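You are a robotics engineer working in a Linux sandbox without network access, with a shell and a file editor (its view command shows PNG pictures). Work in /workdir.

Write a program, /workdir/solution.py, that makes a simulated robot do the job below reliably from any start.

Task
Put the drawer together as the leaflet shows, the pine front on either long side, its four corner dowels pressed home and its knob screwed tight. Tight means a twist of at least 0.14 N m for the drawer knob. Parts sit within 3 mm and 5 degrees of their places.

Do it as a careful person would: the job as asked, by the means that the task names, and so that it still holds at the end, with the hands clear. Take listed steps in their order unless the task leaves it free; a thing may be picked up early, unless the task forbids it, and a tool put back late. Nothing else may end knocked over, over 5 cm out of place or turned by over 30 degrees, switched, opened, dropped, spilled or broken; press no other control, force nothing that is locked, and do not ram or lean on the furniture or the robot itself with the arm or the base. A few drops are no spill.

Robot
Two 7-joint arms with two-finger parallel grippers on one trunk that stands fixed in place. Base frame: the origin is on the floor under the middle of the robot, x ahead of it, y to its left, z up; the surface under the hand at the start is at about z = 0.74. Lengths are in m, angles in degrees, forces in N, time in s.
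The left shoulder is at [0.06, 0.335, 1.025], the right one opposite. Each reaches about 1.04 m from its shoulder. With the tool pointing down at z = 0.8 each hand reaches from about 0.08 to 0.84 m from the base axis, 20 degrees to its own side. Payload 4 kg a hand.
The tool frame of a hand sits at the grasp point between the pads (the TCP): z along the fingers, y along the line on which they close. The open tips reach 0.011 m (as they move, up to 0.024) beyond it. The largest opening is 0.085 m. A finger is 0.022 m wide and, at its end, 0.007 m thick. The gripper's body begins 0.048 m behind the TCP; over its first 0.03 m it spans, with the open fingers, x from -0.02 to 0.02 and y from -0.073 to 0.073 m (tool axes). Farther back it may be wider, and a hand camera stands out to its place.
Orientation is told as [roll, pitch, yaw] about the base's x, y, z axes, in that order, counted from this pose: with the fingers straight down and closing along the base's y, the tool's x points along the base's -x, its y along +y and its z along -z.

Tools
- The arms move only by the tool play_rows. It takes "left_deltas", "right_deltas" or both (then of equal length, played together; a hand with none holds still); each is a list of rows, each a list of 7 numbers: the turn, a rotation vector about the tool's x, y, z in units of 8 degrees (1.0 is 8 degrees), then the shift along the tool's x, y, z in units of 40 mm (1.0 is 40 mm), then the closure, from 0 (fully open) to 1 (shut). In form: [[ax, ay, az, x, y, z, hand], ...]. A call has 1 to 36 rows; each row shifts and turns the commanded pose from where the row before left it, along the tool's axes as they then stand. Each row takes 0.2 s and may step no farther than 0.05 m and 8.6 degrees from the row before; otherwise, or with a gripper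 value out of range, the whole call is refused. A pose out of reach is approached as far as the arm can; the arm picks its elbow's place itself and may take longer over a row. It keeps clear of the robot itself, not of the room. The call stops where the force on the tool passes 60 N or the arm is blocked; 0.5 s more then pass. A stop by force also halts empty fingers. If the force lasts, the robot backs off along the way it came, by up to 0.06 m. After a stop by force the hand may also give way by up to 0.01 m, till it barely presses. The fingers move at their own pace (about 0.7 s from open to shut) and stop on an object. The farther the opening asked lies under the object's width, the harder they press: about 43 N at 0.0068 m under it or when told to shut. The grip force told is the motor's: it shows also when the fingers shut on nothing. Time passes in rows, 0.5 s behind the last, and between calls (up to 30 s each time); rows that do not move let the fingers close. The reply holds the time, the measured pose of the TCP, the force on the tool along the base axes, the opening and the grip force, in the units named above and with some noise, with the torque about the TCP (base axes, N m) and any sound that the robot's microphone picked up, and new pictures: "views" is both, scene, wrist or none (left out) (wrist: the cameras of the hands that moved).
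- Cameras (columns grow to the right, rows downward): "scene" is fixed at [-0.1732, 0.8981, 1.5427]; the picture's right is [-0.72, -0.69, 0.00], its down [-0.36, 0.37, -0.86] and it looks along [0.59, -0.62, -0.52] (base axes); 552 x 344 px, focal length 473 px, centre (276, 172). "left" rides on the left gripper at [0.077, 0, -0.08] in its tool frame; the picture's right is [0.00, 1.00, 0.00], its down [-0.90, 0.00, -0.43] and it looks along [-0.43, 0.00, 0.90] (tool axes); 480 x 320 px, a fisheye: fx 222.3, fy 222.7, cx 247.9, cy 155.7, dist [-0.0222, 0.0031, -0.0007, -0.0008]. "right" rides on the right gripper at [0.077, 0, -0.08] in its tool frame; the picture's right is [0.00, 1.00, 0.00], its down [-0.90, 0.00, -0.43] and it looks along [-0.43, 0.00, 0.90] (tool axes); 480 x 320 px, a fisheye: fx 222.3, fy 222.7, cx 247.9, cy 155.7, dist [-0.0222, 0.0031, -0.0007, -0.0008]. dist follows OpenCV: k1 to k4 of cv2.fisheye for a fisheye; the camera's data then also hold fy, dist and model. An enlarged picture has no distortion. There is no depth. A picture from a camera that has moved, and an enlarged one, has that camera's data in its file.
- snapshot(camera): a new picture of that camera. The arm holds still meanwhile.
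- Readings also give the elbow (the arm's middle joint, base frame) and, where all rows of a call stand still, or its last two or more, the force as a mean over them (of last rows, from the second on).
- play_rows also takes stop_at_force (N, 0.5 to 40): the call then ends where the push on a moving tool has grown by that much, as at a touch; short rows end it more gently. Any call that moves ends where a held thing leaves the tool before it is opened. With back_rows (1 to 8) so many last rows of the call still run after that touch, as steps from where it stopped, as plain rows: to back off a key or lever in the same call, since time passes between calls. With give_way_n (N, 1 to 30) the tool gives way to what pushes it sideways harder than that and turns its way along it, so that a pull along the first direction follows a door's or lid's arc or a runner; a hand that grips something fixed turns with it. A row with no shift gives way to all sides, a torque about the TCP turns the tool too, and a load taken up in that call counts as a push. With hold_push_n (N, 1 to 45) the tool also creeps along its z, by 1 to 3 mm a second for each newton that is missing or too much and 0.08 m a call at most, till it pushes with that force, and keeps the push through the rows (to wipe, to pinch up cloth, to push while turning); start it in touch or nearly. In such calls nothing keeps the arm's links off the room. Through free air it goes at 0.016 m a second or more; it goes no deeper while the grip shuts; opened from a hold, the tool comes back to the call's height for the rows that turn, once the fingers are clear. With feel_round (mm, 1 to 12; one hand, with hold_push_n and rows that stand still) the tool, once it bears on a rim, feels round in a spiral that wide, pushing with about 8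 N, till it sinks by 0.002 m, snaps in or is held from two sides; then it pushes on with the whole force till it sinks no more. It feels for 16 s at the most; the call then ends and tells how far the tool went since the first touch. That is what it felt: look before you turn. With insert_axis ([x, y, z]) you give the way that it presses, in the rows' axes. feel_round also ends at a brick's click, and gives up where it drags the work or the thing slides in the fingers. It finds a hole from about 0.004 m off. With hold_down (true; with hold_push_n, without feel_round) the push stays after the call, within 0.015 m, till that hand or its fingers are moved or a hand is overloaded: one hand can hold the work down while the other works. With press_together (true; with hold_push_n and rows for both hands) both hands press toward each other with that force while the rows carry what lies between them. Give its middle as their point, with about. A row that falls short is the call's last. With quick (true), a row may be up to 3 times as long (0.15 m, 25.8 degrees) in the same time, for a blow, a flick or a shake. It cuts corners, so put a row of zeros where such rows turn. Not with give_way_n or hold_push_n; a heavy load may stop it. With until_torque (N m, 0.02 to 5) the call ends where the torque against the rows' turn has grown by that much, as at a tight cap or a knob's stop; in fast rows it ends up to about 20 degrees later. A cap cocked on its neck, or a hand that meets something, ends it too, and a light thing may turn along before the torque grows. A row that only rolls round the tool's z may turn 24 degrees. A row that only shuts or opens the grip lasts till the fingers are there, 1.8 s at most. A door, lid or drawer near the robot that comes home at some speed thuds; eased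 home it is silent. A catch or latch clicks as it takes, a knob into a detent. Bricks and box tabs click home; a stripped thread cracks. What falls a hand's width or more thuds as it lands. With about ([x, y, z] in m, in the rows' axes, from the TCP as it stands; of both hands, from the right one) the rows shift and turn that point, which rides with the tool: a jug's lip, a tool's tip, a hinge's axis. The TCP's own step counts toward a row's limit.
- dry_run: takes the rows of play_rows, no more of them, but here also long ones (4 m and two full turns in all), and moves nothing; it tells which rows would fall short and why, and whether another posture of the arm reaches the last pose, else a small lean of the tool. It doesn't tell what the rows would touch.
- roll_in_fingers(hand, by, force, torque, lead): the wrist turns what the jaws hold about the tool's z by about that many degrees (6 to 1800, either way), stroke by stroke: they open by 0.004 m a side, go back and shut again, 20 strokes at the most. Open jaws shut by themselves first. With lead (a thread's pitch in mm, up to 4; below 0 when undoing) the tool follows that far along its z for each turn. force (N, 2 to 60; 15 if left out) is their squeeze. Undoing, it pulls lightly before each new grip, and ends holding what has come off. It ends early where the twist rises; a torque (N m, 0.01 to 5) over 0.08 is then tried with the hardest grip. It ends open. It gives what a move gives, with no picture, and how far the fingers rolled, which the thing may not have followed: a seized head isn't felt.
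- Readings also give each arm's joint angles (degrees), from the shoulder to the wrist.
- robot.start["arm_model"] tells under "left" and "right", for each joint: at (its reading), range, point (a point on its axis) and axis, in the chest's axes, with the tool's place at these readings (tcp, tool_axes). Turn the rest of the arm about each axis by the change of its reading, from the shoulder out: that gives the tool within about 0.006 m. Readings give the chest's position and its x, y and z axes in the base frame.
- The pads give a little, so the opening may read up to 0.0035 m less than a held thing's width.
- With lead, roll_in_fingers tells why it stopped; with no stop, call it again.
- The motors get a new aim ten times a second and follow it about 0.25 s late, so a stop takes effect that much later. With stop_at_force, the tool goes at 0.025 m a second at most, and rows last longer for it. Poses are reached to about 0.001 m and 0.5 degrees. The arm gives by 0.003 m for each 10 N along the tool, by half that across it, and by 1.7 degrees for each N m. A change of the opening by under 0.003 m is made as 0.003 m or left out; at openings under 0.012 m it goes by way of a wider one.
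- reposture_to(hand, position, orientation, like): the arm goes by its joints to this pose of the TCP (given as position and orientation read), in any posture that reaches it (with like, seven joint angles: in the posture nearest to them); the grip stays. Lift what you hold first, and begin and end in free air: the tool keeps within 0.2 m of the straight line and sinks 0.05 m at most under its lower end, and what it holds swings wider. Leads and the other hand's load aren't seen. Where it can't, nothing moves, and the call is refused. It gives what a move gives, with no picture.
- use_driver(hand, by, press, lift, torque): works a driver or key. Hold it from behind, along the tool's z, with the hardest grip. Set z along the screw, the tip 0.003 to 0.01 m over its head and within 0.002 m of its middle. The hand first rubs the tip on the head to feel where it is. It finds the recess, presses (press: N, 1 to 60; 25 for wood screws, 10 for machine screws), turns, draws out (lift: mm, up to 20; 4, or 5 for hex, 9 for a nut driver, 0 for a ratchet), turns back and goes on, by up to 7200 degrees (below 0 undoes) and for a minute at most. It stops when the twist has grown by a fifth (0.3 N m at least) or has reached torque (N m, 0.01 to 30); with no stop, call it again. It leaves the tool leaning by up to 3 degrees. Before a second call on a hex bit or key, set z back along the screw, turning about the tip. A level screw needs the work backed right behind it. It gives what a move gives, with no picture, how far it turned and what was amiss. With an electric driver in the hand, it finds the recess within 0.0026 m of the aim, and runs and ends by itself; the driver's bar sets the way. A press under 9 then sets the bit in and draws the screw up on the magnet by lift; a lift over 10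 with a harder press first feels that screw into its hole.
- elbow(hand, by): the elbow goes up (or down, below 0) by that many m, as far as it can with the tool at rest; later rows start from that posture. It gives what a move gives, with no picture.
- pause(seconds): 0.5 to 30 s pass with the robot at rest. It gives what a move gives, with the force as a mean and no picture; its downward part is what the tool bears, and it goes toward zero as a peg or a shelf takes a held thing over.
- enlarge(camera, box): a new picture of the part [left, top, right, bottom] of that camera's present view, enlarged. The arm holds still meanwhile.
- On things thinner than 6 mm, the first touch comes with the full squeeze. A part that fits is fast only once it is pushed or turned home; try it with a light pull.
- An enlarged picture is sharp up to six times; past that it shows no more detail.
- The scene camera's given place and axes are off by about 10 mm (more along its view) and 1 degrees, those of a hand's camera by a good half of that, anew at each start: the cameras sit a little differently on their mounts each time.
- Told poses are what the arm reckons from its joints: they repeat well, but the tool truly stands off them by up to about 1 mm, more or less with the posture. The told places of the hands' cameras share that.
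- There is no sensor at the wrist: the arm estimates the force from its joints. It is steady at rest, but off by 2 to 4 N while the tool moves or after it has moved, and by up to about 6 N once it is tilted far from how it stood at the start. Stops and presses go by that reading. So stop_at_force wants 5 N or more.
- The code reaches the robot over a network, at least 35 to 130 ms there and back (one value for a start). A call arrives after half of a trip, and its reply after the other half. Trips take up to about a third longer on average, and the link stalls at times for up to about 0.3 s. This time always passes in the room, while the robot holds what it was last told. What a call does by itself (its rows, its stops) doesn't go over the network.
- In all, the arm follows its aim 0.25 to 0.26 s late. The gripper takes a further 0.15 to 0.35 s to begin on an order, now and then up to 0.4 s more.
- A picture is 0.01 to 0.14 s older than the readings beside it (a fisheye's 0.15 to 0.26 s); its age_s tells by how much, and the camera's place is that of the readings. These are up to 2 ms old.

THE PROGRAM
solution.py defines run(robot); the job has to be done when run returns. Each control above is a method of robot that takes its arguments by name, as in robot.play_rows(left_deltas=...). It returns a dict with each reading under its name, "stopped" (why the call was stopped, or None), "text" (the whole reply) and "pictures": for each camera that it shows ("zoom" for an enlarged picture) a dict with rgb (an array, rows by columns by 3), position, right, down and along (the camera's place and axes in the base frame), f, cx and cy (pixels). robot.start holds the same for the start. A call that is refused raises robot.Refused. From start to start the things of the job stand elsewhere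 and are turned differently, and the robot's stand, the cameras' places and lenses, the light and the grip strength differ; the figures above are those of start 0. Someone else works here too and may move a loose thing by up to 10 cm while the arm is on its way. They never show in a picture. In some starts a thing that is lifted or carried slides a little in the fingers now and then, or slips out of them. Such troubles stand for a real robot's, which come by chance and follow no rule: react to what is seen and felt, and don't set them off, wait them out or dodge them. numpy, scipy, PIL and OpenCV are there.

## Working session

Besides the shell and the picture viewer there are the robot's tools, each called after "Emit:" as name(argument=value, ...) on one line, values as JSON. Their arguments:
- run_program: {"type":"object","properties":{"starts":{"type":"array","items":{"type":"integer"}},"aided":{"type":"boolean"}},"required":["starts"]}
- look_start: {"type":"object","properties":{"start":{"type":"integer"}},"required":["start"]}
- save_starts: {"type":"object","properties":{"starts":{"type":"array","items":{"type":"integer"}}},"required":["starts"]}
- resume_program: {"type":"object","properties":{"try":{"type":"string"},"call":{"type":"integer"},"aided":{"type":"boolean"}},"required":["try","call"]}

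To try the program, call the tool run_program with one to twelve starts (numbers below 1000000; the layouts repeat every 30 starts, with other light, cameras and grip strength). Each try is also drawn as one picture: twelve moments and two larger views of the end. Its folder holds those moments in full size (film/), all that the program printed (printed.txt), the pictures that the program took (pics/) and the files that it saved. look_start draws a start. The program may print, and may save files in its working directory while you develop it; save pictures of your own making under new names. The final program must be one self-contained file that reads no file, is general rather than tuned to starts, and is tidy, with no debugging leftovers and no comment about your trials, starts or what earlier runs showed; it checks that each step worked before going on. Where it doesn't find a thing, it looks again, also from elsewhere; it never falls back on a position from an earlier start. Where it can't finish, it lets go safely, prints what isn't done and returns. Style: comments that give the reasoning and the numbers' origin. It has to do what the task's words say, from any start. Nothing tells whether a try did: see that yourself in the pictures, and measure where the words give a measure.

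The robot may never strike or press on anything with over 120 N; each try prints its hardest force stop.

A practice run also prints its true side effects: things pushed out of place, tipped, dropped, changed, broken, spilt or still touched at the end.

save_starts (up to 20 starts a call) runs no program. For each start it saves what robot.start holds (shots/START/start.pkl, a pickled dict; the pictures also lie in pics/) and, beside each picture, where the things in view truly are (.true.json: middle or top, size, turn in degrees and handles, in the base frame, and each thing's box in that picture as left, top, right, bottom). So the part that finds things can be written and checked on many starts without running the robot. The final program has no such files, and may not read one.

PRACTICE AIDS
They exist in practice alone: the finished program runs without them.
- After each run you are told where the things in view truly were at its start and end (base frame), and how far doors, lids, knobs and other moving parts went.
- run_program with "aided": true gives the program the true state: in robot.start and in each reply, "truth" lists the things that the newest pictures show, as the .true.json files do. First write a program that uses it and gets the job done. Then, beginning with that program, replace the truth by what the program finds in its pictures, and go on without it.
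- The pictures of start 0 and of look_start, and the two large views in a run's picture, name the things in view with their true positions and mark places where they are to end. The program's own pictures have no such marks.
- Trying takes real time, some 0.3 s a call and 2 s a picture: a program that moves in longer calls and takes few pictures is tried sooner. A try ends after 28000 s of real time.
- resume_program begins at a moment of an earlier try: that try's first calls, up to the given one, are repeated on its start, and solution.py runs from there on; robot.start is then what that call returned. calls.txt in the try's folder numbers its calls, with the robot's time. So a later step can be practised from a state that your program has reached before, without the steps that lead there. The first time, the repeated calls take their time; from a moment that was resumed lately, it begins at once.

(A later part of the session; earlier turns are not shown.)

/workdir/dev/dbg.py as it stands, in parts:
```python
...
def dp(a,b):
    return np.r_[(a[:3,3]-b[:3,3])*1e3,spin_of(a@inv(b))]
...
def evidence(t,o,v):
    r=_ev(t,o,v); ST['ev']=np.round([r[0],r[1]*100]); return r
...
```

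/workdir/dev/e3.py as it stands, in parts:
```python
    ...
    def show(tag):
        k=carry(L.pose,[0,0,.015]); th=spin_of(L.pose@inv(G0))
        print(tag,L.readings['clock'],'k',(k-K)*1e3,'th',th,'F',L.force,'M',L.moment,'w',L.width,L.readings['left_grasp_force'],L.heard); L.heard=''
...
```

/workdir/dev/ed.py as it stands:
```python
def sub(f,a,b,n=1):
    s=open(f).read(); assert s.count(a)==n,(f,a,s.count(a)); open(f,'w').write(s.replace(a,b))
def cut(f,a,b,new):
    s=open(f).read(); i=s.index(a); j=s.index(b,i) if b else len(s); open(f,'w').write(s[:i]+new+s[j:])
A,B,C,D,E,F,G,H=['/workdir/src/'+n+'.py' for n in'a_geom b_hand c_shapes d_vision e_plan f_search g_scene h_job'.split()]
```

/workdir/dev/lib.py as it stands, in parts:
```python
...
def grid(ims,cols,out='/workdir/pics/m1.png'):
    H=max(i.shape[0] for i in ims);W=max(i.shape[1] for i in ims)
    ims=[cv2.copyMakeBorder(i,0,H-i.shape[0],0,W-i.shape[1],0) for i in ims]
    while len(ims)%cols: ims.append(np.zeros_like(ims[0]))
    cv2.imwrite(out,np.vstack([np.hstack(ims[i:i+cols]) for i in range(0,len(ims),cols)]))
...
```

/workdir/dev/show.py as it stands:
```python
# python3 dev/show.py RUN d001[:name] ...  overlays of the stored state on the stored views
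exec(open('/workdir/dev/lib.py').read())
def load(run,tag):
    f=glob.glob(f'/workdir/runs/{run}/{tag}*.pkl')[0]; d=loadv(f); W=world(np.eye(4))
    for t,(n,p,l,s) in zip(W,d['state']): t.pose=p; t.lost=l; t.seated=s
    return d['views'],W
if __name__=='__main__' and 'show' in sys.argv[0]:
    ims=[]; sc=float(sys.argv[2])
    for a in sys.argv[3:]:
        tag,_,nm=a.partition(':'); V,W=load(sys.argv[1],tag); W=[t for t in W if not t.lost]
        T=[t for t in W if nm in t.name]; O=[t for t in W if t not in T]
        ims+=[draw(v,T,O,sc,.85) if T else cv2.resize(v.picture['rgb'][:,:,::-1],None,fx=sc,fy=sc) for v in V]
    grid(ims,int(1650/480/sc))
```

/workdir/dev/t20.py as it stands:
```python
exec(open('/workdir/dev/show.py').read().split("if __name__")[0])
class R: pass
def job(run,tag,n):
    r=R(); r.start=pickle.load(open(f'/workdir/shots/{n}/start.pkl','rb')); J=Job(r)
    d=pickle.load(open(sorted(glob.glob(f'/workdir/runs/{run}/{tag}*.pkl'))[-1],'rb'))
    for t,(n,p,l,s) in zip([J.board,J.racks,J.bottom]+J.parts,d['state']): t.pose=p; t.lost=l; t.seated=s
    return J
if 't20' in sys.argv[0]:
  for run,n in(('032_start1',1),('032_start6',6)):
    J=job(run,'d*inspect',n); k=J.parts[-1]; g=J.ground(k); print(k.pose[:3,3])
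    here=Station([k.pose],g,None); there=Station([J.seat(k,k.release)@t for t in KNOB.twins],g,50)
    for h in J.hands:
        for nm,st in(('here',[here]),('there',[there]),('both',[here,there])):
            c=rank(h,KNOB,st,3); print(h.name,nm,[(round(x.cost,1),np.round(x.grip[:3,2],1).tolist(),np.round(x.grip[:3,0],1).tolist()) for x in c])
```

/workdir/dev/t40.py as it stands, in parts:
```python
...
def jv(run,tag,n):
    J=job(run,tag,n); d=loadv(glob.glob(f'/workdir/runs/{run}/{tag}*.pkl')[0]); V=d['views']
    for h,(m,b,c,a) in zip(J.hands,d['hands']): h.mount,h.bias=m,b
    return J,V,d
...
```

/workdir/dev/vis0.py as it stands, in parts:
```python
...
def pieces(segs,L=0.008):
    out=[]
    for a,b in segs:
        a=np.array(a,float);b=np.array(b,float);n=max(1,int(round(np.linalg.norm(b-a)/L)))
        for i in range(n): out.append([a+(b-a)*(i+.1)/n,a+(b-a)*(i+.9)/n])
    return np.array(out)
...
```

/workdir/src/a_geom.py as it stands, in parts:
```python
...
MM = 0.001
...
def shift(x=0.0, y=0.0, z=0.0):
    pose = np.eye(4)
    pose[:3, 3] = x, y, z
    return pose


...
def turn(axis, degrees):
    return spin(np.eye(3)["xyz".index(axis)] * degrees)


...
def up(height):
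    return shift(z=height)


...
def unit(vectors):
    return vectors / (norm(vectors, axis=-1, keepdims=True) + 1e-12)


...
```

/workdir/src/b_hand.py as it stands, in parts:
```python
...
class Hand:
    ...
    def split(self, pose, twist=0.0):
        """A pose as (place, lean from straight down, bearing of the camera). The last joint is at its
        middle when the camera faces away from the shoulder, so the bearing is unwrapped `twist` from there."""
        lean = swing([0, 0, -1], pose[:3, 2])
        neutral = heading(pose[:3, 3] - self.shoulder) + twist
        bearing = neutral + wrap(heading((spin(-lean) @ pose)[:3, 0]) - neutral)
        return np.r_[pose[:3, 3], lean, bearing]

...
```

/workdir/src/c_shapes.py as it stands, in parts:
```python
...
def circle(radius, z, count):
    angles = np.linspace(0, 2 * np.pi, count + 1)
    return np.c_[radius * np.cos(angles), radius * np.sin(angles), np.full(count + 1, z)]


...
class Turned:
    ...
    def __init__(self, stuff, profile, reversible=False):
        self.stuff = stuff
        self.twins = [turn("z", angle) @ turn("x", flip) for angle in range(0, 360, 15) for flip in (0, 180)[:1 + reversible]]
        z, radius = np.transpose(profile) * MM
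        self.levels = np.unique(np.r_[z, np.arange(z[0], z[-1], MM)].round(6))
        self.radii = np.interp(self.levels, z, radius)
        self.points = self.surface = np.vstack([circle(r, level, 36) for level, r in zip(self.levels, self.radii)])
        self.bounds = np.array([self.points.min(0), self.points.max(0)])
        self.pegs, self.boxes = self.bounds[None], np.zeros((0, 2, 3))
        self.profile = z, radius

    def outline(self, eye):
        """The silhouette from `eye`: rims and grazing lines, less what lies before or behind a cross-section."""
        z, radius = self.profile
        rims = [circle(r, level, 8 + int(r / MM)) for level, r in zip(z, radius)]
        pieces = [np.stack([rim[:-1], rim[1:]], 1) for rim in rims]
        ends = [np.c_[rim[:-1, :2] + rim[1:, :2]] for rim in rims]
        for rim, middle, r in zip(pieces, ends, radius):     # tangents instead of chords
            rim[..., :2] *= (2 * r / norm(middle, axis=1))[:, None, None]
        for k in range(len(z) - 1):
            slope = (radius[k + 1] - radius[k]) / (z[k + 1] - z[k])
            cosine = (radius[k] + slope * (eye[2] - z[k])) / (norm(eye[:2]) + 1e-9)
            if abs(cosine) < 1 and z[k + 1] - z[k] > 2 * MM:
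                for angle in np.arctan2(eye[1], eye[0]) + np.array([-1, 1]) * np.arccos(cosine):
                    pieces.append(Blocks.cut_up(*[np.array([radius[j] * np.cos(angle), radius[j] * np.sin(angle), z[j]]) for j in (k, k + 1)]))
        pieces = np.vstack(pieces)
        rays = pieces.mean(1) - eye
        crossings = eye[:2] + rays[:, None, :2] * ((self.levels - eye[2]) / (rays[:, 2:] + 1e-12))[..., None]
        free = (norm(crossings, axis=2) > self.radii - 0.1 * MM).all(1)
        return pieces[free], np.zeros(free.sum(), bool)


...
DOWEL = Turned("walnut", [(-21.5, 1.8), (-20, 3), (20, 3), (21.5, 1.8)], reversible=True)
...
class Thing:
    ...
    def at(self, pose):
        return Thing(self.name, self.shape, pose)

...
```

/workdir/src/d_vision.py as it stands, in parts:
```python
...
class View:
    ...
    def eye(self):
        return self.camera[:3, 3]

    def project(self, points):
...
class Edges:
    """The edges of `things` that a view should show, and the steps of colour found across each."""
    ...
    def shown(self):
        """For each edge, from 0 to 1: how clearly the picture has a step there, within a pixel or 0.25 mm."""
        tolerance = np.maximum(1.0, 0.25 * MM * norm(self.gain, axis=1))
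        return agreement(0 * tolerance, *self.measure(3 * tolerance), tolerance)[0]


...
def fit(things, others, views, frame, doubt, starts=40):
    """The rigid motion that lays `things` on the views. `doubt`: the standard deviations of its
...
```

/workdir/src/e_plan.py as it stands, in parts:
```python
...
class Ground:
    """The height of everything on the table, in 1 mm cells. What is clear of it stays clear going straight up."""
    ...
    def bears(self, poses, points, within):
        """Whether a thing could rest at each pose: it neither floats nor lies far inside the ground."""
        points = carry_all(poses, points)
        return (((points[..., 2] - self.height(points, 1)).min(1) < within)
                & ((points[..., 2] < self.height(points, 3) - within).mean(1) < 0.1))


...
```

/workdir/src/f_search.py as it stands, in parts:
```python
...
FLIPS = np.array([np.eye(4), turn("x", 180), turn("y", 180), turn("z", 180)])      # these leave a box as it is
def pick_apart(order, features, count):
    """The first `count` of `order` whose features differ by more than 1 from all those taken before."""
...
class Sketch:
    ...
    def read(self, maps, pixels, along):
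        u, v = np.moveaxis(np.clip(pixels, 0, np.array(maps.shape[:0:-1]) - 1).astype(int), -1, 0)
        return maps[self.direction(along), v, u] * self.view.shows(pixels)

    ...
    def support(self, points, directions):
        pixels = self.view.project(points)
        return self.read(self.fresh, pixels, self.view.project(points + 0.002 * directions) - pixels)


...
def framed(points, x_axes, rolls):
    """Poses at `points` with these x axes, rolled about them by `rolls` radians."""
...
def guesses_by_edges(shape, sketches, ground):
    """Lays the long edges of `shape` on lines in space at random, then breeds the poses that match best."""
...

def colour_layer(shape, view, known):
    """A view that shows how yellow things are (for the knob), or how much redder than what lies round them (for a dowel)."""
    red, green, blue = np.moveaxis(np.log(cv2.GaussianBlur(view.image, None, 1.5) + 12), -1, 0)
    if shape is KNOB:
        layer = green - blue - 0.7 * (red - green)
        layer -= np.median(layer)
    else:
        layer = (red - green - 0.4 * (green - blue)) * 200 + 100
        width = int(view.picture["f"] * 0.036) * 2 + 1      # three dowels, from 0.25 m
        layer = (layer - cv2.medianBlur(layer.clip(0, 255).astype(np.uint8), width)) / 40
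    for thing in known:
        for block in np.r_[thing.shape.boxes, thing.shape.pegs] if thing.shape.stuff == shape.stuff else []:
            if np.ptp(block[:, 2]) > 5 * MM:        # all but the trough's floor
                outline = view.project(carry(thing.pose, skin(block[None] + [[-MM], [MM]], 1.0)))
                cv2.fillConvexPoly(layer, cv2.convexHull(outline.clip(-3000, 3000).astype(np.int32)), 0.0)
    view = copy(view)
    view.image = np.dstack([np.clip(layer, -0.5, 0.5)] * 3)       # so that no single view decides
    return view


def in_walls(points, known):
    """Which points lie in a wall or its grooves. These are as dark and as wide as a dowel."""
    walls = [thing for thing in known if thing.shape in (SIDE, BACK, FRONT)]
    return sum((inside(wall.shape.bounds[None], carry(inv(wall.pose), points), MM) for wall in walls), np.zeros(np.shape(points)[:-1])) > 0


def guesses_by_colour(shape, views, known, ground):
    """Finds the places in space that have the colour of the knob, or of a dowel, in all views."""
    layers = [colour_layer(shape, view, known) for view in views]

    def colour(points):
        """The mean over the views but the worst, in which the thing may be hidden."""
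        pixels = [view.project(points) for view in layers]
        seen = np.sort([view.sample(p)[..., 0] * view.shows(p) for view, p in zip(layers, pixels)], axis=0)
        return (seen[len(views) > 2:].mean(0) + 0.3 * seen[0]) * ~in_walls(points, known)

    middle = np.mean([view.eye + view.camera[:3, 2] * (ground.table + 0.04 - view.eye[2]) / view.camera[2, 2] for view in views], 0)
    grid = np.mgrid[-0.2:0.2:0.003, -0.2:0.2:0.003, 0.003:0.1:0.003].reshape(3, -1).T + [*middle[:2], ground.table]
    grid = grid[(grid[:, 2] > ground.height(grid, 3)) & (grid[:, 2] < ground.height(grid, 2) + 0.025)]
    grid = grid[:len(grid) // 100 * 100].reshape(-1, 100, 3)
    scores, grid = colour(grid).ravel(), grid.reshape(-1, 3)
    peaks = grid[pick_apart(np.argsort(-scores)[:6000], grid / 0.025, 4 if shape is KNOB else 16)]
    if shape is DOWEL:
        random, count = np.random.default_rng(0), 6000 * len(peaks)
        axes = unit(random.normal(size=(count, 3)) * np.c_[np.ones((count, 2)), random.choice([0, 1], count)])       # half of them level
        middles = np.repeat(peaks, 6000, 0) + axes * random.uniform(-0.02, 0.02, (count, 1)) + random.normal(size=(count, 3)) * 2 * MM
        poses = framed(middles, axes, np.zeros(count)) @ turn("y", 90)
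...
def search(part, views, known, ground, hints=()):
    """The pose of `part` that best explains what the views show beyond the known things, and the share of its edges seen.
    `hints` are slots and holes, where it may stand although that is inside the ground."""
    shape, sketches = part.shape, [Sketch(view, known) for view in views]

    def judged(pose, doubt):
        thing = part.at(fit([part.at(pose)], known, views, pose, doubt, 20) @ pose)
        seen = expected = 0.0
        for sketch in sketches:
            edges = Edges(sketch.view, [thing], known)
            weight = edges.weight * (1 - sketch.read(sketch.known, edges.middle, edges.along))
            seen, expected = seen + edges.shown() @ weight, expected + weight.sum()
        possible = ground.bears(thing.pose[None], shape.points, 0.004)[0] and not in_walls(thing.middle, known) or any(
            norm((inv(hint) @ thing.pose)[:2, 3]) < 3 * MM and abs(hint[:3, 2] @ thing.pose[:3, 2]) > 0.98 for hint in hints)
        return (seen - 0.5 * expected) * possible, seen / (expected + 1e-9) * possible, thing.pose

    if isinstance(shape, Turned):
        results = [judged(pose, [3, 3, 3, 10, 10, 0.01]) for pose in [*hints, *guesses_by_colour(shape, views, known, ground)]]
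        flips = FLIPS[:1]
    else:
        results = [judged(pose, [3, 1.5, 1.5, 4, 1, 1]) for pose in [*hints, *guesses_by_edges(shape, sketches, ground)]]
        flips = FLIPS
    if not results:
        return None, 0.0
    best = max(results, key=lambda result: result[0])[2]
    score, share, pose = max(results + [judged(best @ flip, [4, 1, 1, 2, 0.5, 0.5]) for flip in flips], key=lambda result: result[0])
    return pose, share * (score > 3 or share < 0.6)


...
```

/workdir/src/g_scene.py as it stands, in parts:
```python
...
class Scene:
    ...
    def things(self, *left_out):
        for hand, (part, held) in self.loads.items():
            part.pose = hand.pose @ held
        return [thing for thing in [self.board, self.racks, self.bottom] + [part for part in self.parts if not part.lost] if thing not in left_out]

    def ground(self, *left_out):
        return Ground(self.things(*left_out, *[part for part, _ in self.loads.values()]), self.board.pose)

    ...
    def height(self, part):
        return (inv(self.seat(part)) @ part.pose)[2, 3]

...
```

View /workdir/pics/m1.png

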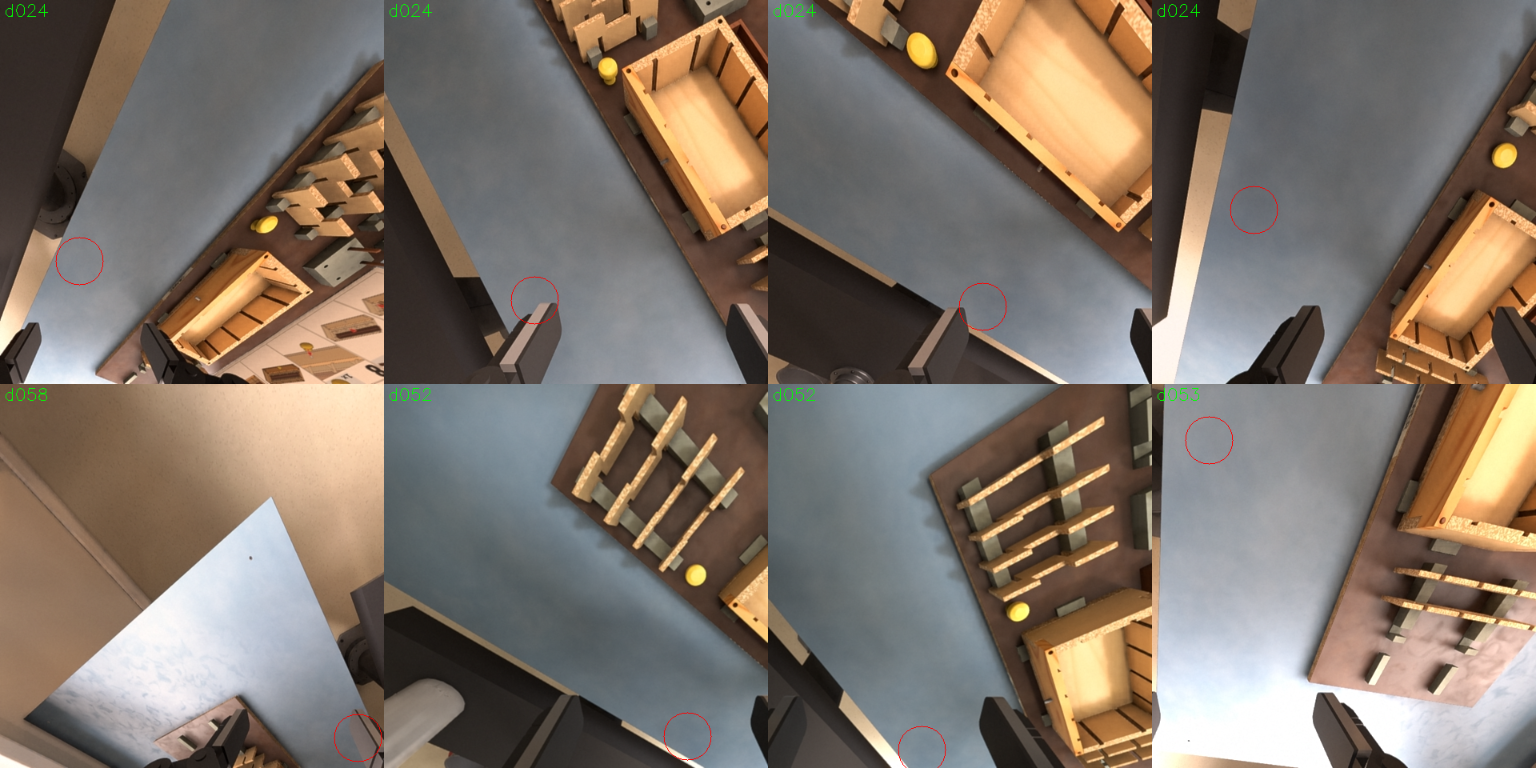

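```bash
cd /workdir && cat > dev/t44.py <<'EOF'
import pickle,glob,numpy as np
last=None
for f in sorted(glob.glob('runs/043_start62/d*.pkl'))[18:]:
    d=pickle.load(open(f,'rb')); S=set()
    for T in d.get('truths') or []:
        for t in T:
            if 'dowel' in t['name'] and t['centre'][2]<0.775 or 'dowel' in t['name'] and t['centre'][2]>0.795: S.add((tuple(np.round(t['centre'],3).tolist()),t.get('yaw')))
    if S and S!=last: print(f[-16:],S); last=S
EOF
python3 dev/t44.py | cut -c1-200 | head -30; python3 dev/show.py 043_start62 0.8 d020:x d021:x
```

```text
d019_inspect.pkl {((0.551, -0.149, 0.809), -135.0)}
62/d020_seek.pkl {((0.726, -0.044, 0.763), -166.0)}
2/d085_sight.pkl {((0.551, 0.067, 0.85), -165.0), ((0.716, 0.172, 0.801), -90.0), ((0.726, -0.044, 0.763), -166.0)}
2/d086_sight.pkl {((0.551, 0.067, 0.85), -165.0), ((0.552, 0.068, 0.838), -165.0), ((0.726, -0.044, 0.763), -166.0)}
d087_inspect.pkl {((0.552, 0.069, 0.809), -165.0), ((0.726, -0.044, 0.763), -166.0)}
62/d088_seek.pkl {((0.726, -0.044, 0.763), -166.0)}
2/d152_sight.pkl {((0.406, -0.104, 0.77), 124.0), ((0.405, -0.104, 0.77), 124.0)}
2/d153_sight.pkl {((0.406, -0.104, 0.77), 124.0)}
62/d154_seek.pkl {((0.294, -0.106, 0.743), 9.0)}
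```

View /workdir/pics/m1.png

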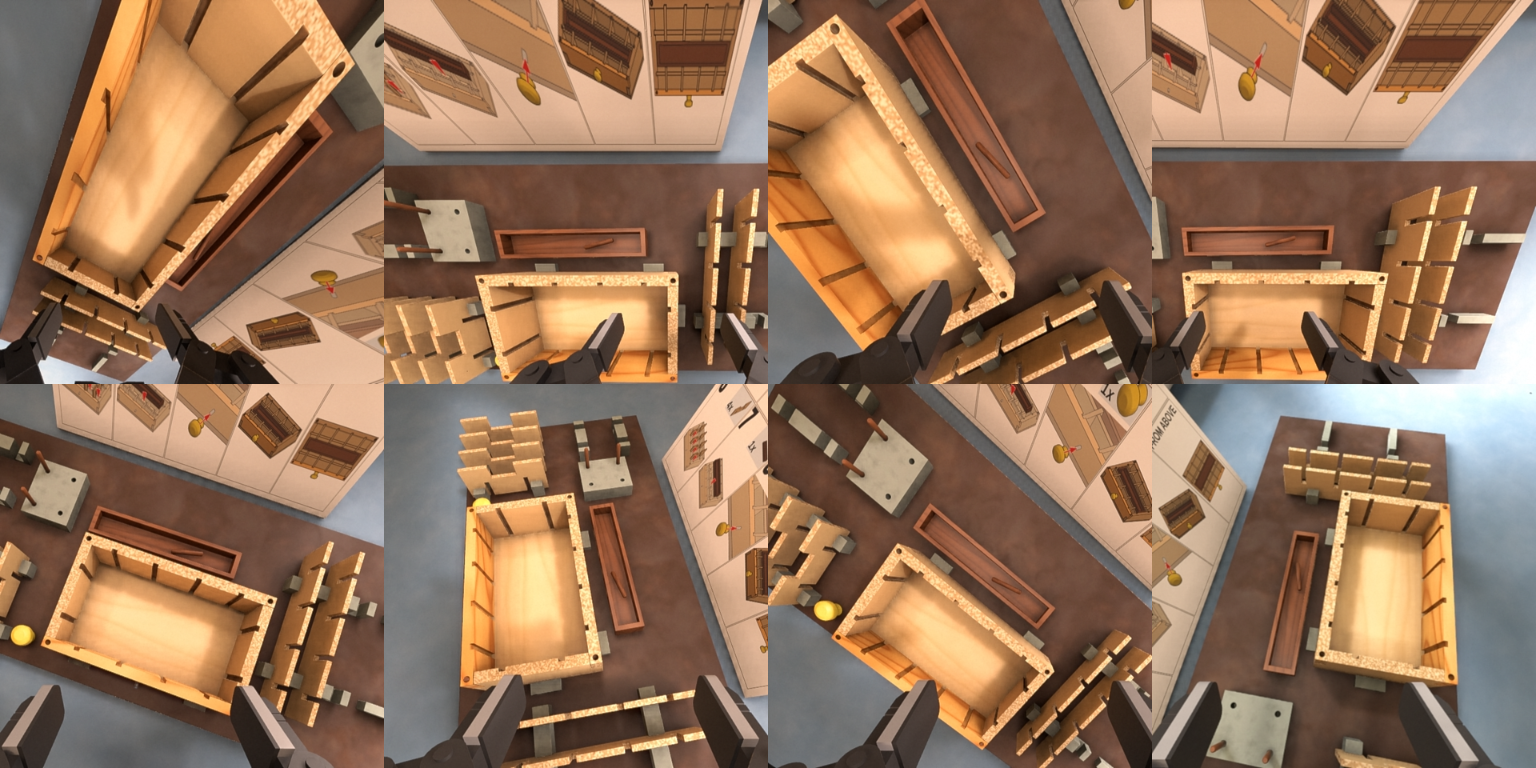

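```bash
cd /workdir && cat > /tmp/e.py <<'EOF'
exec(open('dev/ed.py').read())
cut(C,"        rays = pieces.mean(1) - eye\n","        return pieces[free]","""        middles = pieces.mean(1)
        rays = middles[:, None] + unit(middles - eye)[:, None] * np.arange(-45, 45, 0.3)[:, None] * MM
        free = (norm(rays[..., :2], axis=2) > np.interp(rays[..., 2], z, radius, 0, 0) - 0.1 * MM).all(1)
""")
sub(C,"less what lies before or behind a cross-section.","less those whose line of sight passes through the body.")
sub(C,"""        self.levels = np.unique(np.r_[z, np.arange(z[0], z[-1], MM)].round(6))
        self.radii = np.interp(self.levels, z, radius)
        self.points = self.surface = np.vstack([circle(r, level, 36) for level, r in zip(self.levels, self.radii)])
""","""        levels = np.unique(np.r_[z, np.arange(z[0], z[-1], MM)].round(6))
        self.points = self.surface = np.vstack([circle(np.interp(level, z, radius), level, 36) for level in levels])
""")
EOF
cat > dev/t45.py <<'EOF'
exec(open('/workdir/dev/t40.py').read().split("if 't40'")[0])
t=time.time()
for run,tag,n,k in (('043_start62','d165',2,-1),('043_start62','d166',2,-1),('043_start62','d162',2,-1),('043_start62','d085',2,7),('043_start62','d087',2,7),('043_start66','d021',6,5)):
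    J,V,d=jv(run,tag,n); p=J.parts[k]
    if not V: continue
    O=J.things(p); q=fit([p],O,V,p.pose,[1.5,1.5,1.5,2,1,1],20)@p.pose; print(tag,np.round(evidence([p],O,V),2),np.round(evidence([p.at(q)],O,V),2),dp(q,p.pose))
print(time.time()-t)
EOF
python3 dev/t45.py; python3 /tmp/e.py; grep -n "levels\|radii" src/*.py | grep -v Hull; python3 dev/t45.py
```

```text
d165 [73.44  0.27] [76.87  0.35] [ 0.25  0.24 -0.25  0.68 -0.88  0.13]
d166 [59.66  0.91] [59.63  0.94] [ 0.21 -0.23 -0.15  0.03  0.04  0.11]
d162 [46.52  0.55] [46.52  0.55] [ 0.    0.   -0.   -0.    0.    0.01]
d085 [19.8  0.6] [18.34  0.66] [-0.44 -0.05  0.07  0.05 -1.32 -0.  ]
d087 [8.03 0.82] [8.04 0.82] [ 0.01  0.03  0.01  0.11 -0.02  0.  ]
0.2353522777557373
src/c_shapes.py:104:        levels = np.unique(np.r_[z, np.arange(z[0], z[-1], MM)].round(6))
src/c_shapes.py:105:        self.points = self.surface = np.vstack([circle(np.interp(level, z, radius), level, 36) for level in levels])
src/e_plan.py:16:        levels, inner, outer = [tip - 38, tip - 46, tip - 56, -48, -64, -85], [half, half * 0.8, half * 0.4, 0, 0], half + np.array([24, 33, 45, 58, 70])
src/e_plan.py:19:        self.links = MM * np.array([span([-20, 20], [s * inner[k], s * min(outer[k], 73)], levels[k:k + 2]) for s in (-1, 1) for k in range(5)])
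d165 [23.69  0.56] [23.39  0.91] [ 0.2   0.21 -0.32  0.47 -0.58  0.13]
d166 [57.68  0.91] [57.65  0.95] [ 0.23 -0.22 -0.18  0.02  0.    0.04]
d162 [31.17  0.62] [29.75  0.66] [ 0.25 -0.26 -0.05  1.75  0.23 -0.65]
d085 [19.4   0.61] [18.34  0.66] [-0.45 -0.03  0.03  0.06 -1.32 -0.  ]
d087 [8.03 0.82] [8.04 0.82] [ 0.01  0.03  0.01  0.11 -0.02  0.  ]
0.28612804412841797
```

```bash
cd /workdir && cat dev/t34.py | head -30; cat dev/t36.py | head -30; cat dev/t39.py | head -40
```

```text
exec(open('/workdir/dev/show.py').read().split("if __name__")[0])
CASES=[('039_start16',t,p) for t,p in (('d017',(24,44,3)),('d020',(-74,-129,-6)),('d021',(-74,-129,-6)),('d022',(-74,-129,-6)),('d023',(-74,-129,-6)),('d025',(103,0,-6)),('d026',(103,0,-6)),('d027',(-192,92,-21)),('d030',(34,-88,3)),('d032',(108,128,-7)),('d035',(-147,66,-21)))]+[('038_start25','d024',(128,119,-6))]
for run,tag,pos in CASES:
    V,W=load(run,tag); lost=[t for t in W if t.lost and t.shape is DOWEL][0]; K=[t for t in W if not t.lost]; g=Ground(K,W[0].pose); T=W[2].middle+np.array(pos)*MM
    hints=[W[0].pose@o.slot for o in W[7:11]]+[W[2].pose@o.seat for o in W[7:11]]; t=time.time()
    G=guesses_by_colour(DOWEL,V,K,g); d=[norm(p[:3,3]-T)*1e3 for p in G]
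    pose,share=search(lost,V,K,g,hints)
    print(tag,'guess',int(np.argmin(d)),round(min(d),1),'found',((pose[:3,3]-W[2].middle)*1e3).round(),pose[:3,2],'err',round(norm(pose[:3,3]-T)*1e3,1),round(share,2),[round(evidence([lost.at(pose)],K,[v])[1],2) for v in V],round(time.time()-t,1))
exec(open('/workdir/dev/t20.py').read().split("if 't20'")[0])
J=job('039_start16','d024',16); p=J.parts[4]; B=J.bottom.middle
for pos,yaw in (((-75,-129,-6),97),((33,-87,3),172),((55,20,3),90),((-55,0,3),90),((0,100,3),0),((55,81,3),90),((45,70,3),60),((75,0,-6),90),((-30,220,-6),0),((55,-180,-6),0),((-108.5,0,-21),90)):
    p.pose=shift(*B+np.array(pos)*MM)@turn('z',yaw)@turn('y',90); t=time.time(); g,r=J.ground(),J.ground(p)
    c=cheapest(c for h in J.hands for c in rank(h,DOWEL,[lying(p,r)],1,.2))
    S=list(strokes_into_open(p,r,J.hands)); s=cheapest(s for h in J.hands for w in (0,.07) for s in shoves(h,w,p,S,g,r)); t=time.time()-t
    o=None
    if s:
        q=p.at(shift(*s.stroke*.9)@p.pose); o=cheapest(c for h in J.hands for c in rank(h,DOWEL,[lying(q,r)],1,.2))
    print(pos,yaw,'grip',c and round(c.cost,1),'|',s and (round(float(s.cost),1),s.hand.name,s.width,bool(s.on_top),(carry(s.tool,[0,0,.024])*1e3-B*1e3).round(),(s.stroke*1e3).round()[:2],s.tool[:3,2].round(1)),'then',o and round(o.cost,1),round(t,1))
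exec(open('/workdir/dev/t20.py').read().split("if 't20'")[0])
J=job('041_start57','d053',27); p=J.parts[-1]; p.lost=False; B=J.bottom.middle; print(len(grips(KNOB).pose))
class Done(Exception): pass
def ho(part,a,b,P): raise Done(f'handover {a.hand.name} w{a.width*1e3:.0f} lean {np.degrees(np.arccos(-a.tools[0][2,2]*.9999)):.0f} {a.cost:.1f} {b.cost:.1f} {strain(a.hand,P@a.grip):.1f} {strain(b.hand,P@b.grip):.1f}')
J.hand_over=ho
def pick(part,c):
  if len(c.tools)>1: raise Done(f'{c.hand.name} cost {c.cost:.1f} w{c.width*1e3:.0f} lean {np.degrees(np.arccos(-c.tools[0][2,2])):.0f}/{np.degrees(np.arccos(-c.tools[1][2,2])):.0f} '+('direct' if abs(c.tools[1][2,3]-.8)<.012 and c.tools[1][0,3]>.47 else 'aside'))
def shove(part): raise Done('SHOVE')
J.pick=pick; J.shove=shove
L=[((654.4,144.6),70,53),((679.8,164.9),180,0),((662.5,172.2),180,0),((647.7,181.5),180,0),((659.5,190.3),180,0),((673.6,204.4),180,0),((628,171),180,0)]
rng=np.random.default_rng(0)
L+=[((rng.uniform(470,720),rng.uniform(130,260)),rng.choice([0,70,70,180]),rng.uniform(0,360)) for k in range(24)]
g=J.ground(p)
for xy,t,a in L:
    p.pose=shift(xy[0]*MM,xy[1]*MM,1)@turn('z',a)@turn('y',t); p.pose[2,3]-=g.gap(p.pose,KNOB.points)[0]; t0=time.time()
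    try: J.fetch(p)
    except Done as e: print(((p.middle-B)*1e3).round(),t,round(a),e,round(time.time()-t0,1))
```

```bash
cd /workdir && cat > dev/t46.py <<'EOF'
exec(open('/workdir/dev/show.py').read().split("if __name__")[0])
CASES=[('039_start16',t,p) for t,p in (('d017',(24,44,3)),('d020',(-74,-129,-6)),('d021',(-74,-129,-6)),('d025',(103,0,-6)),('d026',(103,0,-6)),('d027',(-192,92,-21)),('d030',(34,-88,3)),('d032',(108,128,-7)),('d035',(-147,66,-21)))]+[('038_start25','d024',(128,119,-6))]
CASES+=[('043_start62',t,(111,-3.5,-1)) for t in ('d020','d021','d024','d027','d031','d034','d036','d041','d050','d052','d062','d088')]
CASES+=[('043_start66',t,p) for t,p in (('d020',(91,30,-6)),('d022',(87,36,-6)),('d023',(87,36,-6)),('d025',(83,40,-6)),('d026',(83,40,-6)),('d028',(94,43,-6)),('d030',(92,60,-6)),('d031',(92,60,-6)),('d038',(112,189,12)))]
def case(run,tag,pos):
    V,W=load(run,tag); lost=[t for t in W if t.lost and t.shape is DOWEL][0]; K=[t for t in W if not t.lost]; g=Ground(K,W[0].pose); T=W[2].middle+np.array(pos)*MM
    return V,W,lost,K,g,T
if 't46' in sys.argv[0]:
 for run,tag,pos in CASES[int(sys.argv[1]):int(sys.argv[2])]:
    V,W,lost,K,g,T=case(run,tag,pos)
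    hints=[W[0].pose@o.slot for o in W[7:11]]; t=time.time()
    G=guesses_by_colour(DOWEL,V,K,g); d=[norm(p[:3,3]-T)*1e3 for p in G]
    pose,share=search(lost,V,K,g,hints)
    print(run[-2:],tag,'guess',int(np.argmin(d)),round(min(d),1),'found',((pose[:3,3]-W[2].middle)*1e3).round(),'err',round(norm(pose[:3,3]-T)*1e3,1),round(share,2),[round(float(evidence([lost.at(pose@up(z))],K,V)[1]),2) for z in (-.03,0,.03)],round(time.time()-t,1))
EOF
(python3 dev/t46.py 0 16 > /tmp/a.txt &  python3 dev/t46.py 16 40 > /tmp/b.txt; wait); cat /tmp/a.txt /tmp/b.txt
```

```text
16 d017 guess 0 1.6 found [25. 43.  3.] err 1.4 0.97 [0.38, 0.97, 0.35] 2.8
16 d020 guess 2 0.9 found [ -77. -129.   -5.] err 3.2 0.65 [0.5, 0.65, 0.28] 2.6
16 d021 guess 0 1.6 found [ -77. -130.   -4.] err 3.5 0.66 [0.5, 0.66, 0.23] 2.4
16 d025 guess 2 3.1 found [103.  -2.  -6.] err 2.4 0.68 [0.25, 0.68, 0.25] 2.6
16 d026 guess 0 2.2 found [100.  -1.  -6.] err 3.5 0.64 [0.24, 0.64, 0.24] 2.6
16 d027 guess 0 1.6 found [-191.   92.  -22.] err 1.5 0.84 [0.3, 0.84, 0.31] 2.4
16 d030 guess 0 1.0 found [ 34. -88.   3.] err 0.4 0.95 [0.63, 0.92, 0.38] 2.6
16 d032 guess 1 1.4 found [109. 128.  -6.] err 1.6 0.69 [0.32, 0.69, 0.18] 2.7
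16 d035 guess 1 1.3 found [-147.   66.  -20.] err 0.6 0.91 [0.41, 0.91, 0.34] 2.6
25 d024 guess 0 2.2 found [128. 120.  -5.] err 1.4 0.54 [0.23, 0.54, 0.24] 2.7
62 d020 guess 5 105.1 found [150. 212.  16.] err 220.0 0.0 [0.0, 0.0, 0.0] 2.7
62 d021 guess 7 160.7 found [-73.  24.  38.] err 190.4 0.0 [0.67, 0.84, 0.57] 2.7
62 d024 guess 11 186.2 found [-79.  41.  -4.] err 194.9 0.6 [0.46, 0.59, 0.57] 2.9
62 d027 guess 5 187.6 found [-79.  40.  -4.] err 194.8 0.64 [0.63, 0.65, 0.5] 2.9
62 d031 guess 4 162.6 found [257.  90.  55.] err 182.1 0.58 [0.37, 0.58, 0.47] 3.0
62 d034 guess 6 161.5 found [150. 212.  16.] err 220.0 0.0 [0.0, 0.0, 0.42] 3.0
62 d036 guess 10 158.6 found [100. 174.  16.] err 179.1 0.0 [0.0, 0.0, 0.0] 2.5
62 d041 guess 12 187.1 found [-79.  17.  -6.] err 191.1 0.62 [0.5, 0.56, 0.43] 2.6
62 d050 guess 9 186.8 found [-79.  42.  -6.] err 195.2 0.58 [0.47, 0.51, 0.48] 2.6
62 d052 guess 13 196.0 found [150. 175.  16.] err 183.3 0.53 [0.0, 0.53, 0.07] 2.4
62 d062 guess 13 238.5 found [150. 212.  16.] err 220.0 0.0 [0.0, 0.0, 0.23] 2.6
62 d088 guess 11 114.0 found [  10. -121.   53.] err 164.5 0.6 [0.53, 0.61, 0.61] 2.8
66 d020 guess 3 1.2 found [91. 30. -5.] err 1.0 0.63 [0.17, 0.63, 0.41] 2.8
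66 d022 guess 2 18.4 found [151. 212.  16.] err 188.6 0.0 [0.0, 0.0, 0.26] 2.7
66 d023 guess 2 1.7 found [88. 38. -6.] err 2.5 0.67 [0.57, 0.67, 0.21] 2.7
66 d025 guess 2 18.2 found [151. 212.  16.] err 186.3 0.0 [0.0, 0.0, 0.18] 2.7
66 d026 guess 1 0.8 found [83. 41. -6.] err 0.6 0.66 [0.55, 0.66, 0.18] 2.7
66 d028 guess 13 1.9 found [90. 44. -5.] err 4.8 0.59 [0.52, 0.59, 0.21] 2.8
66 d030 guess 12 19.4 found [151. 212.  16.] err 164.6 0.0 [0.0, 0.0, 0.2] 2.9
66 d031 guess 0 2.9 found [94. 61. -5.] err 2.5 0.65 [0.17, 0.64, 0.49] 3.0
66 d038 guess 0 1.4 found [113. 189.  12.] err 0.8 0.89 [0.38, 0.89, 0.42] 3.2
```

```bash
cd /workdir && cat > dev/t47.py <<'EOF'
exec(open('/workdir/dev/t46.py').read().split("if 't46'")[0])
ims=[]
for c in CASES[10:12]:
    V,W,lost,K,g,T=case(*c)
    P=shift(*T)@turn('z',-166+90)@turn('y',90); q=fit([lost.at(P)],K,V,P,[3,3,3,10,10,.01],20)@P; print(dp(q,P),evidence([lost.at(q)],K,V),[np.round(evidence([lost.at(q)],K,[v]),2) for v in V])
    for v in V:
        u,w=v.project(T[None])[0].astype(int); im=v.picture['rgb'][max(w-45,0):w+45,max(u-45,0):u+45,::-1]; ims.append(cv2.resize(im,None,fx=4,fy=4,interpolation=cv2.INTER_CUBIC))
grid(ims,4)
EOF
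python3 dev/t47.py
```

```text
[-0.9  -0.28 -1.92 -7.35 -1.83 -0.35] (np.float64(38.383921828501656), np.float64(0.6590059184292509)) [array([8.  , 0.52]), array([10.  ,  0.63]), array([10.38,  0.79]), array([10.  ,  0.67])]
[-1.11 -0.28 -0.56 -3.27 -0.82 -0.1 ] (np.float64(40.0), np.float64(0.6440176505219587)) [array([10.  ,  0.59]), array([10.  ,  0.71]), array([10.  ,  0.77]), array([10. ,  0.5])]
```

View /workdir/pics/m1.png

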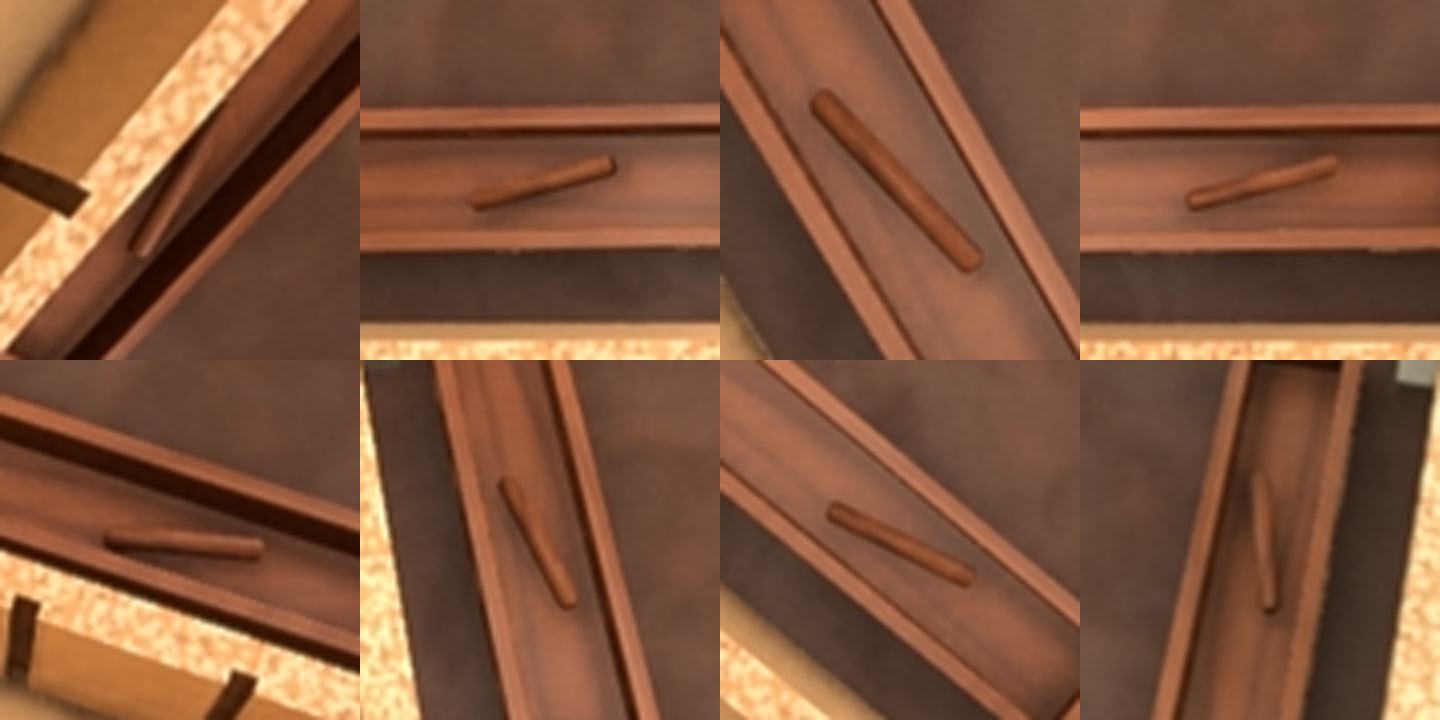

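```bash
cd /workdir && cat > /tmp/e.py <<'EOF'
exec(open('dev/ed.py').read())
sub(F,'''def colour_layer(''','''def looked_at(views, ground):
    """The place on the table that the views are aimed at."""
    middle = np.mean([view.eye + view.camera[:3, 2] * (ground.table + 0.04 - view.eye[2]) / view.camera[2, 2] for view in views], 0)
    return np.r_[middle[:2], ground.table]


def guesses_by_flanks(sketches, ground):
    """Dowels that lie flat between two unexplained edges. In the trough, which is of the same wood, nothing else gives them away."""
    random, count = np.random.default_rng(0), 200000
    middles = looked_at([sketch.view for sketch in sketches], ground) + random.uniform(-0.2, 0.2, (count, 3))
    middles[:, 2] = ground.height(middles) + 3 * MM
    axes = circle(1, 0, 360)[random.integers(180, size=count)]
    points, score = middles + np.array([-0.016, 0, 0.016])[:, None, None] * axes, 0
    for sketch in sketches:
        aside = 3 * MM * unit(np.cross(axes, middles - sketch.view.eye))
        score = score + np.prod([0.2 + sketch.support(points + sign * aside, axes).mean(0) for sign in (-1, 1)], 0)
    best = pick_apart(np.argsort(-score)[:5000], np.c_[middles / 0.02, abs(axes) / 0.5], 6)
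    return list(framed(middles[best], axes[best], np.zeros(len(best))) @ turn("y", 90))


def colour_layer(''')
sub(F,'''    middle = np.mean([view.eye + view.camera[:3, 2] * (ground.table + 0.04 - view.eye[2]) / view.camera[2, 2] for view in views], 0)
    grid = np.mgrid[-0.2:0.2:0.003, -0.2:0.2:0.003, 0.003:0.1:0.003].reshape(3, -1).T + [*middle[:2], ground.table]
''','''    grid = np.mgrid[-0.2:0.2:0.003, -0.2:0.2:0.003, 0.003:0.1:0.003].reshape(3, -1).T + looked_at(views, ground)
''')
cut(F,"    def judged(pose, doubt):","    if not results:",'''    def explained(pose):
        seen = expected = 0.0
        for sketch in sketches:
            edges = Edges(sketch.view, [part.at(pose)], known)
            weight = edges.weight * (1 - sketch.read(sketch.known, edges.middle, edges.along))
            seen, expected = seen + edges.shown() @ weight, expected + weight.sum()
        return seen / (expected + 1e-9), expected

    def judged(pose, doubt):
        pose = fit([part.at(pose)], known, views, pose, doubt, 20) @ pose
        share, expected = explained(pose)
        if not any(norm((inv(hint) @ pose)[:2, 3]) < 3 * MM and abs(hint[:3, 2] @ pose[:3, 2]) > 0.98 for hint in hints):
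            if not ground.bears(pose[None], shape.points, 0.004)[0] or in_walls(pose[:3, 3], known):
                return 0.0, 0.0, pose
        if shape is DOWEL and share > 0.4:      # the shadow along an edge looks like one, but goes on beyond its ends
            share -= max(0, np.mean([explained(pose @ up(z))[0] for z in (-0.03, 0.03)]) - 0.35)
        return expected * (share - 0.5), share, pose

    if isinstance(shape, Turned):
        guesses = [*hints, *guesses_by_colour(shape, views, known, ground), *(guesses_by_flanks(sketches, ground) if shape is DOWEL else [])]
        results, flips = [judged(pose, [3, 3, 3, 10, 10, 0.01]) for pose in guesses], FLIPS[:1]
    else:
        results, flips = [judged(pose, [3, 1.5, 1.5, 4, 1, 1]) for pose in [*hints, *guesses_by_edges(shape, sketches, ground)]], FLIPS
''')
EOF
python3 /tmp/e.py; (python3 dev/t46.py 0 16 > /tmp/a.txt &  python3 dev/t46.py 16 40 > /tmp/b.txt; wait); cat /tmp/a.txt /tmp/b.txt
```

```text
16 d017 guess 0 1.6 found [25. 43.  3.] err 1.4 0.95 [0.38, 0.97, 0.35] 5.9
16 d020 guess 2 0.9 found [ -77. -129.   -5.] err 3.2 0.61 [0.5, 0.65, 0.28] 7.5
16 d021 guess 0 1.6 found [ -77. -130.   -4.] err 3.7 0.66 [0.22, 0.66, 0.48] 5.9
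16 d025 guess 2 3.1 found [103.  -2.  -6.] err 2.4 0.68 [0.25, 0.68, 0.25] 5.3
16 d026 guess 0 2.2 found [100.  -1.  -6.] err 3.5 0.64 [0.24, 0.64, 0.24] 6.7
16 d027 guess 0 1.6 found [-191.   92.  -22.] err 1.5 0.84 [0.3, 0.84, 0.31] 6.1
16 d030 guess 0 1.0 found [ 34. -88.   3.] err 0.4 0.81 [0.63, 0.92, 0.38] 6.0
16 d032 guess 1 1.4 found [109. 128.  -6.] err 1.6 0.69 [0.32, 0.69, 0.18] 6.7
16 d035 guess 1 1.3 found [-150.   68.  -21.] err 3.7 0.9 [0.42, 0.9, 0.2] 6.9
25 d024 guess 0 2.2 found [128. 120.  -5.] err 1.4 0.54 [0.23, 0.54, 0.24] 4.9
62 d020 guess 5 105.1 found [110.  -4.  -6.] err 5.1 0.64 [0.44, 0.7, 0.37] 5.3
62 d021 guess 7 160.7 found [110.  -4.  -2.] err 1.3 0.58 [0.48, 0.65, 0.33] 6.5
62 d024 guess 11 186.2 found [-79.  51.  -5.] err 197.4 0.52 [0.55, 0.53, 0.3] 5.5
62 d027 guess 5 187.6 found [150. 212.  16.] err 220.0 0.0 [0.0, 0.0, 0.0] 5.2
62 d031 guess 4 162.6 found [119.  27.  -4.] err 32.0 0.61 [0.42, 0.73, 0.52] 5.9
62 d034 guess 6 161.5 found [111.  -8.  -1.] err 4.5 0.59 [0.39, 0.62, 0.37] 4.2
62 d036 guess 10 158.6 found [120. -38.  -4.] err 35.7 0.63 [0.31, 0.7, 0.57] 6.0
62 d041 guess 12 187.1 found [150. 174.  16.] err 182.9 0.0 [0.0, 0.0, 0.0] 7.3
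62 d050 guess 9 186.8 found [100. 174.  17.] err 179.0 0.0 [0.0, 0.62, 0.0] 6.0
62 d052 guess 13 196.0 found [150. 175.  16.] err 183.3 0.53 [0.0, 0.53, 0.07] 5.3
62 d062 guess 13 238.5 found [241. 229. -18.] err 266.8 0.57 [0.71, 0.64, 0.12] 6.4
62 d088 guess 11 114.0 found [111.  -9.  -1.] err 6.0 0.66 [0.3, 0.66, 0.41] 6.2
66 d020 guess 3 1.2 found [91. 30. -5.] err 0.9 0.63 [0.42, 0.63, 0.17] 5.9
66 d022 guess 2 18.4 found [88. 38. -6.] err 1.7 0.58 [0.5, 0.58, 0.16] 6.6
66 d023 guess 2 1.7 found [90. 40. -6.] err 5.1 0.64 [0.5, 0.64, 0.16] 6.8
66 d025 guess 2 18.2 found [151. 212.  16.] err 186.3 0.0 [0.0, 0.0, 0.18] 4.7
66 d026 guess 1 0.8 found [83. 41. -6.] err 0.6 0.65 [0.56, 0.66, 0.17] 4.3
66 d028 guess 13 1.9 found [89. 44. -5.] err 4.9 0.59 [0.46, 0.59, 0.22] 7.4
66 d030 guess 12 19.4 found [95. 60. -6.] err 2.7 0.63 [0.15, 0.62, 0.51] 5.8
66 d031 guess 0 2.9 found [94. 61. -5.] err 2.5 0.62 [0.17, 0.64, 0.49] 5.3
66 d038 guess 0 1.4 found [115. 190.  12.] err 3.5 0.88 [0.44, 0.89, 0.27] 5.9
```

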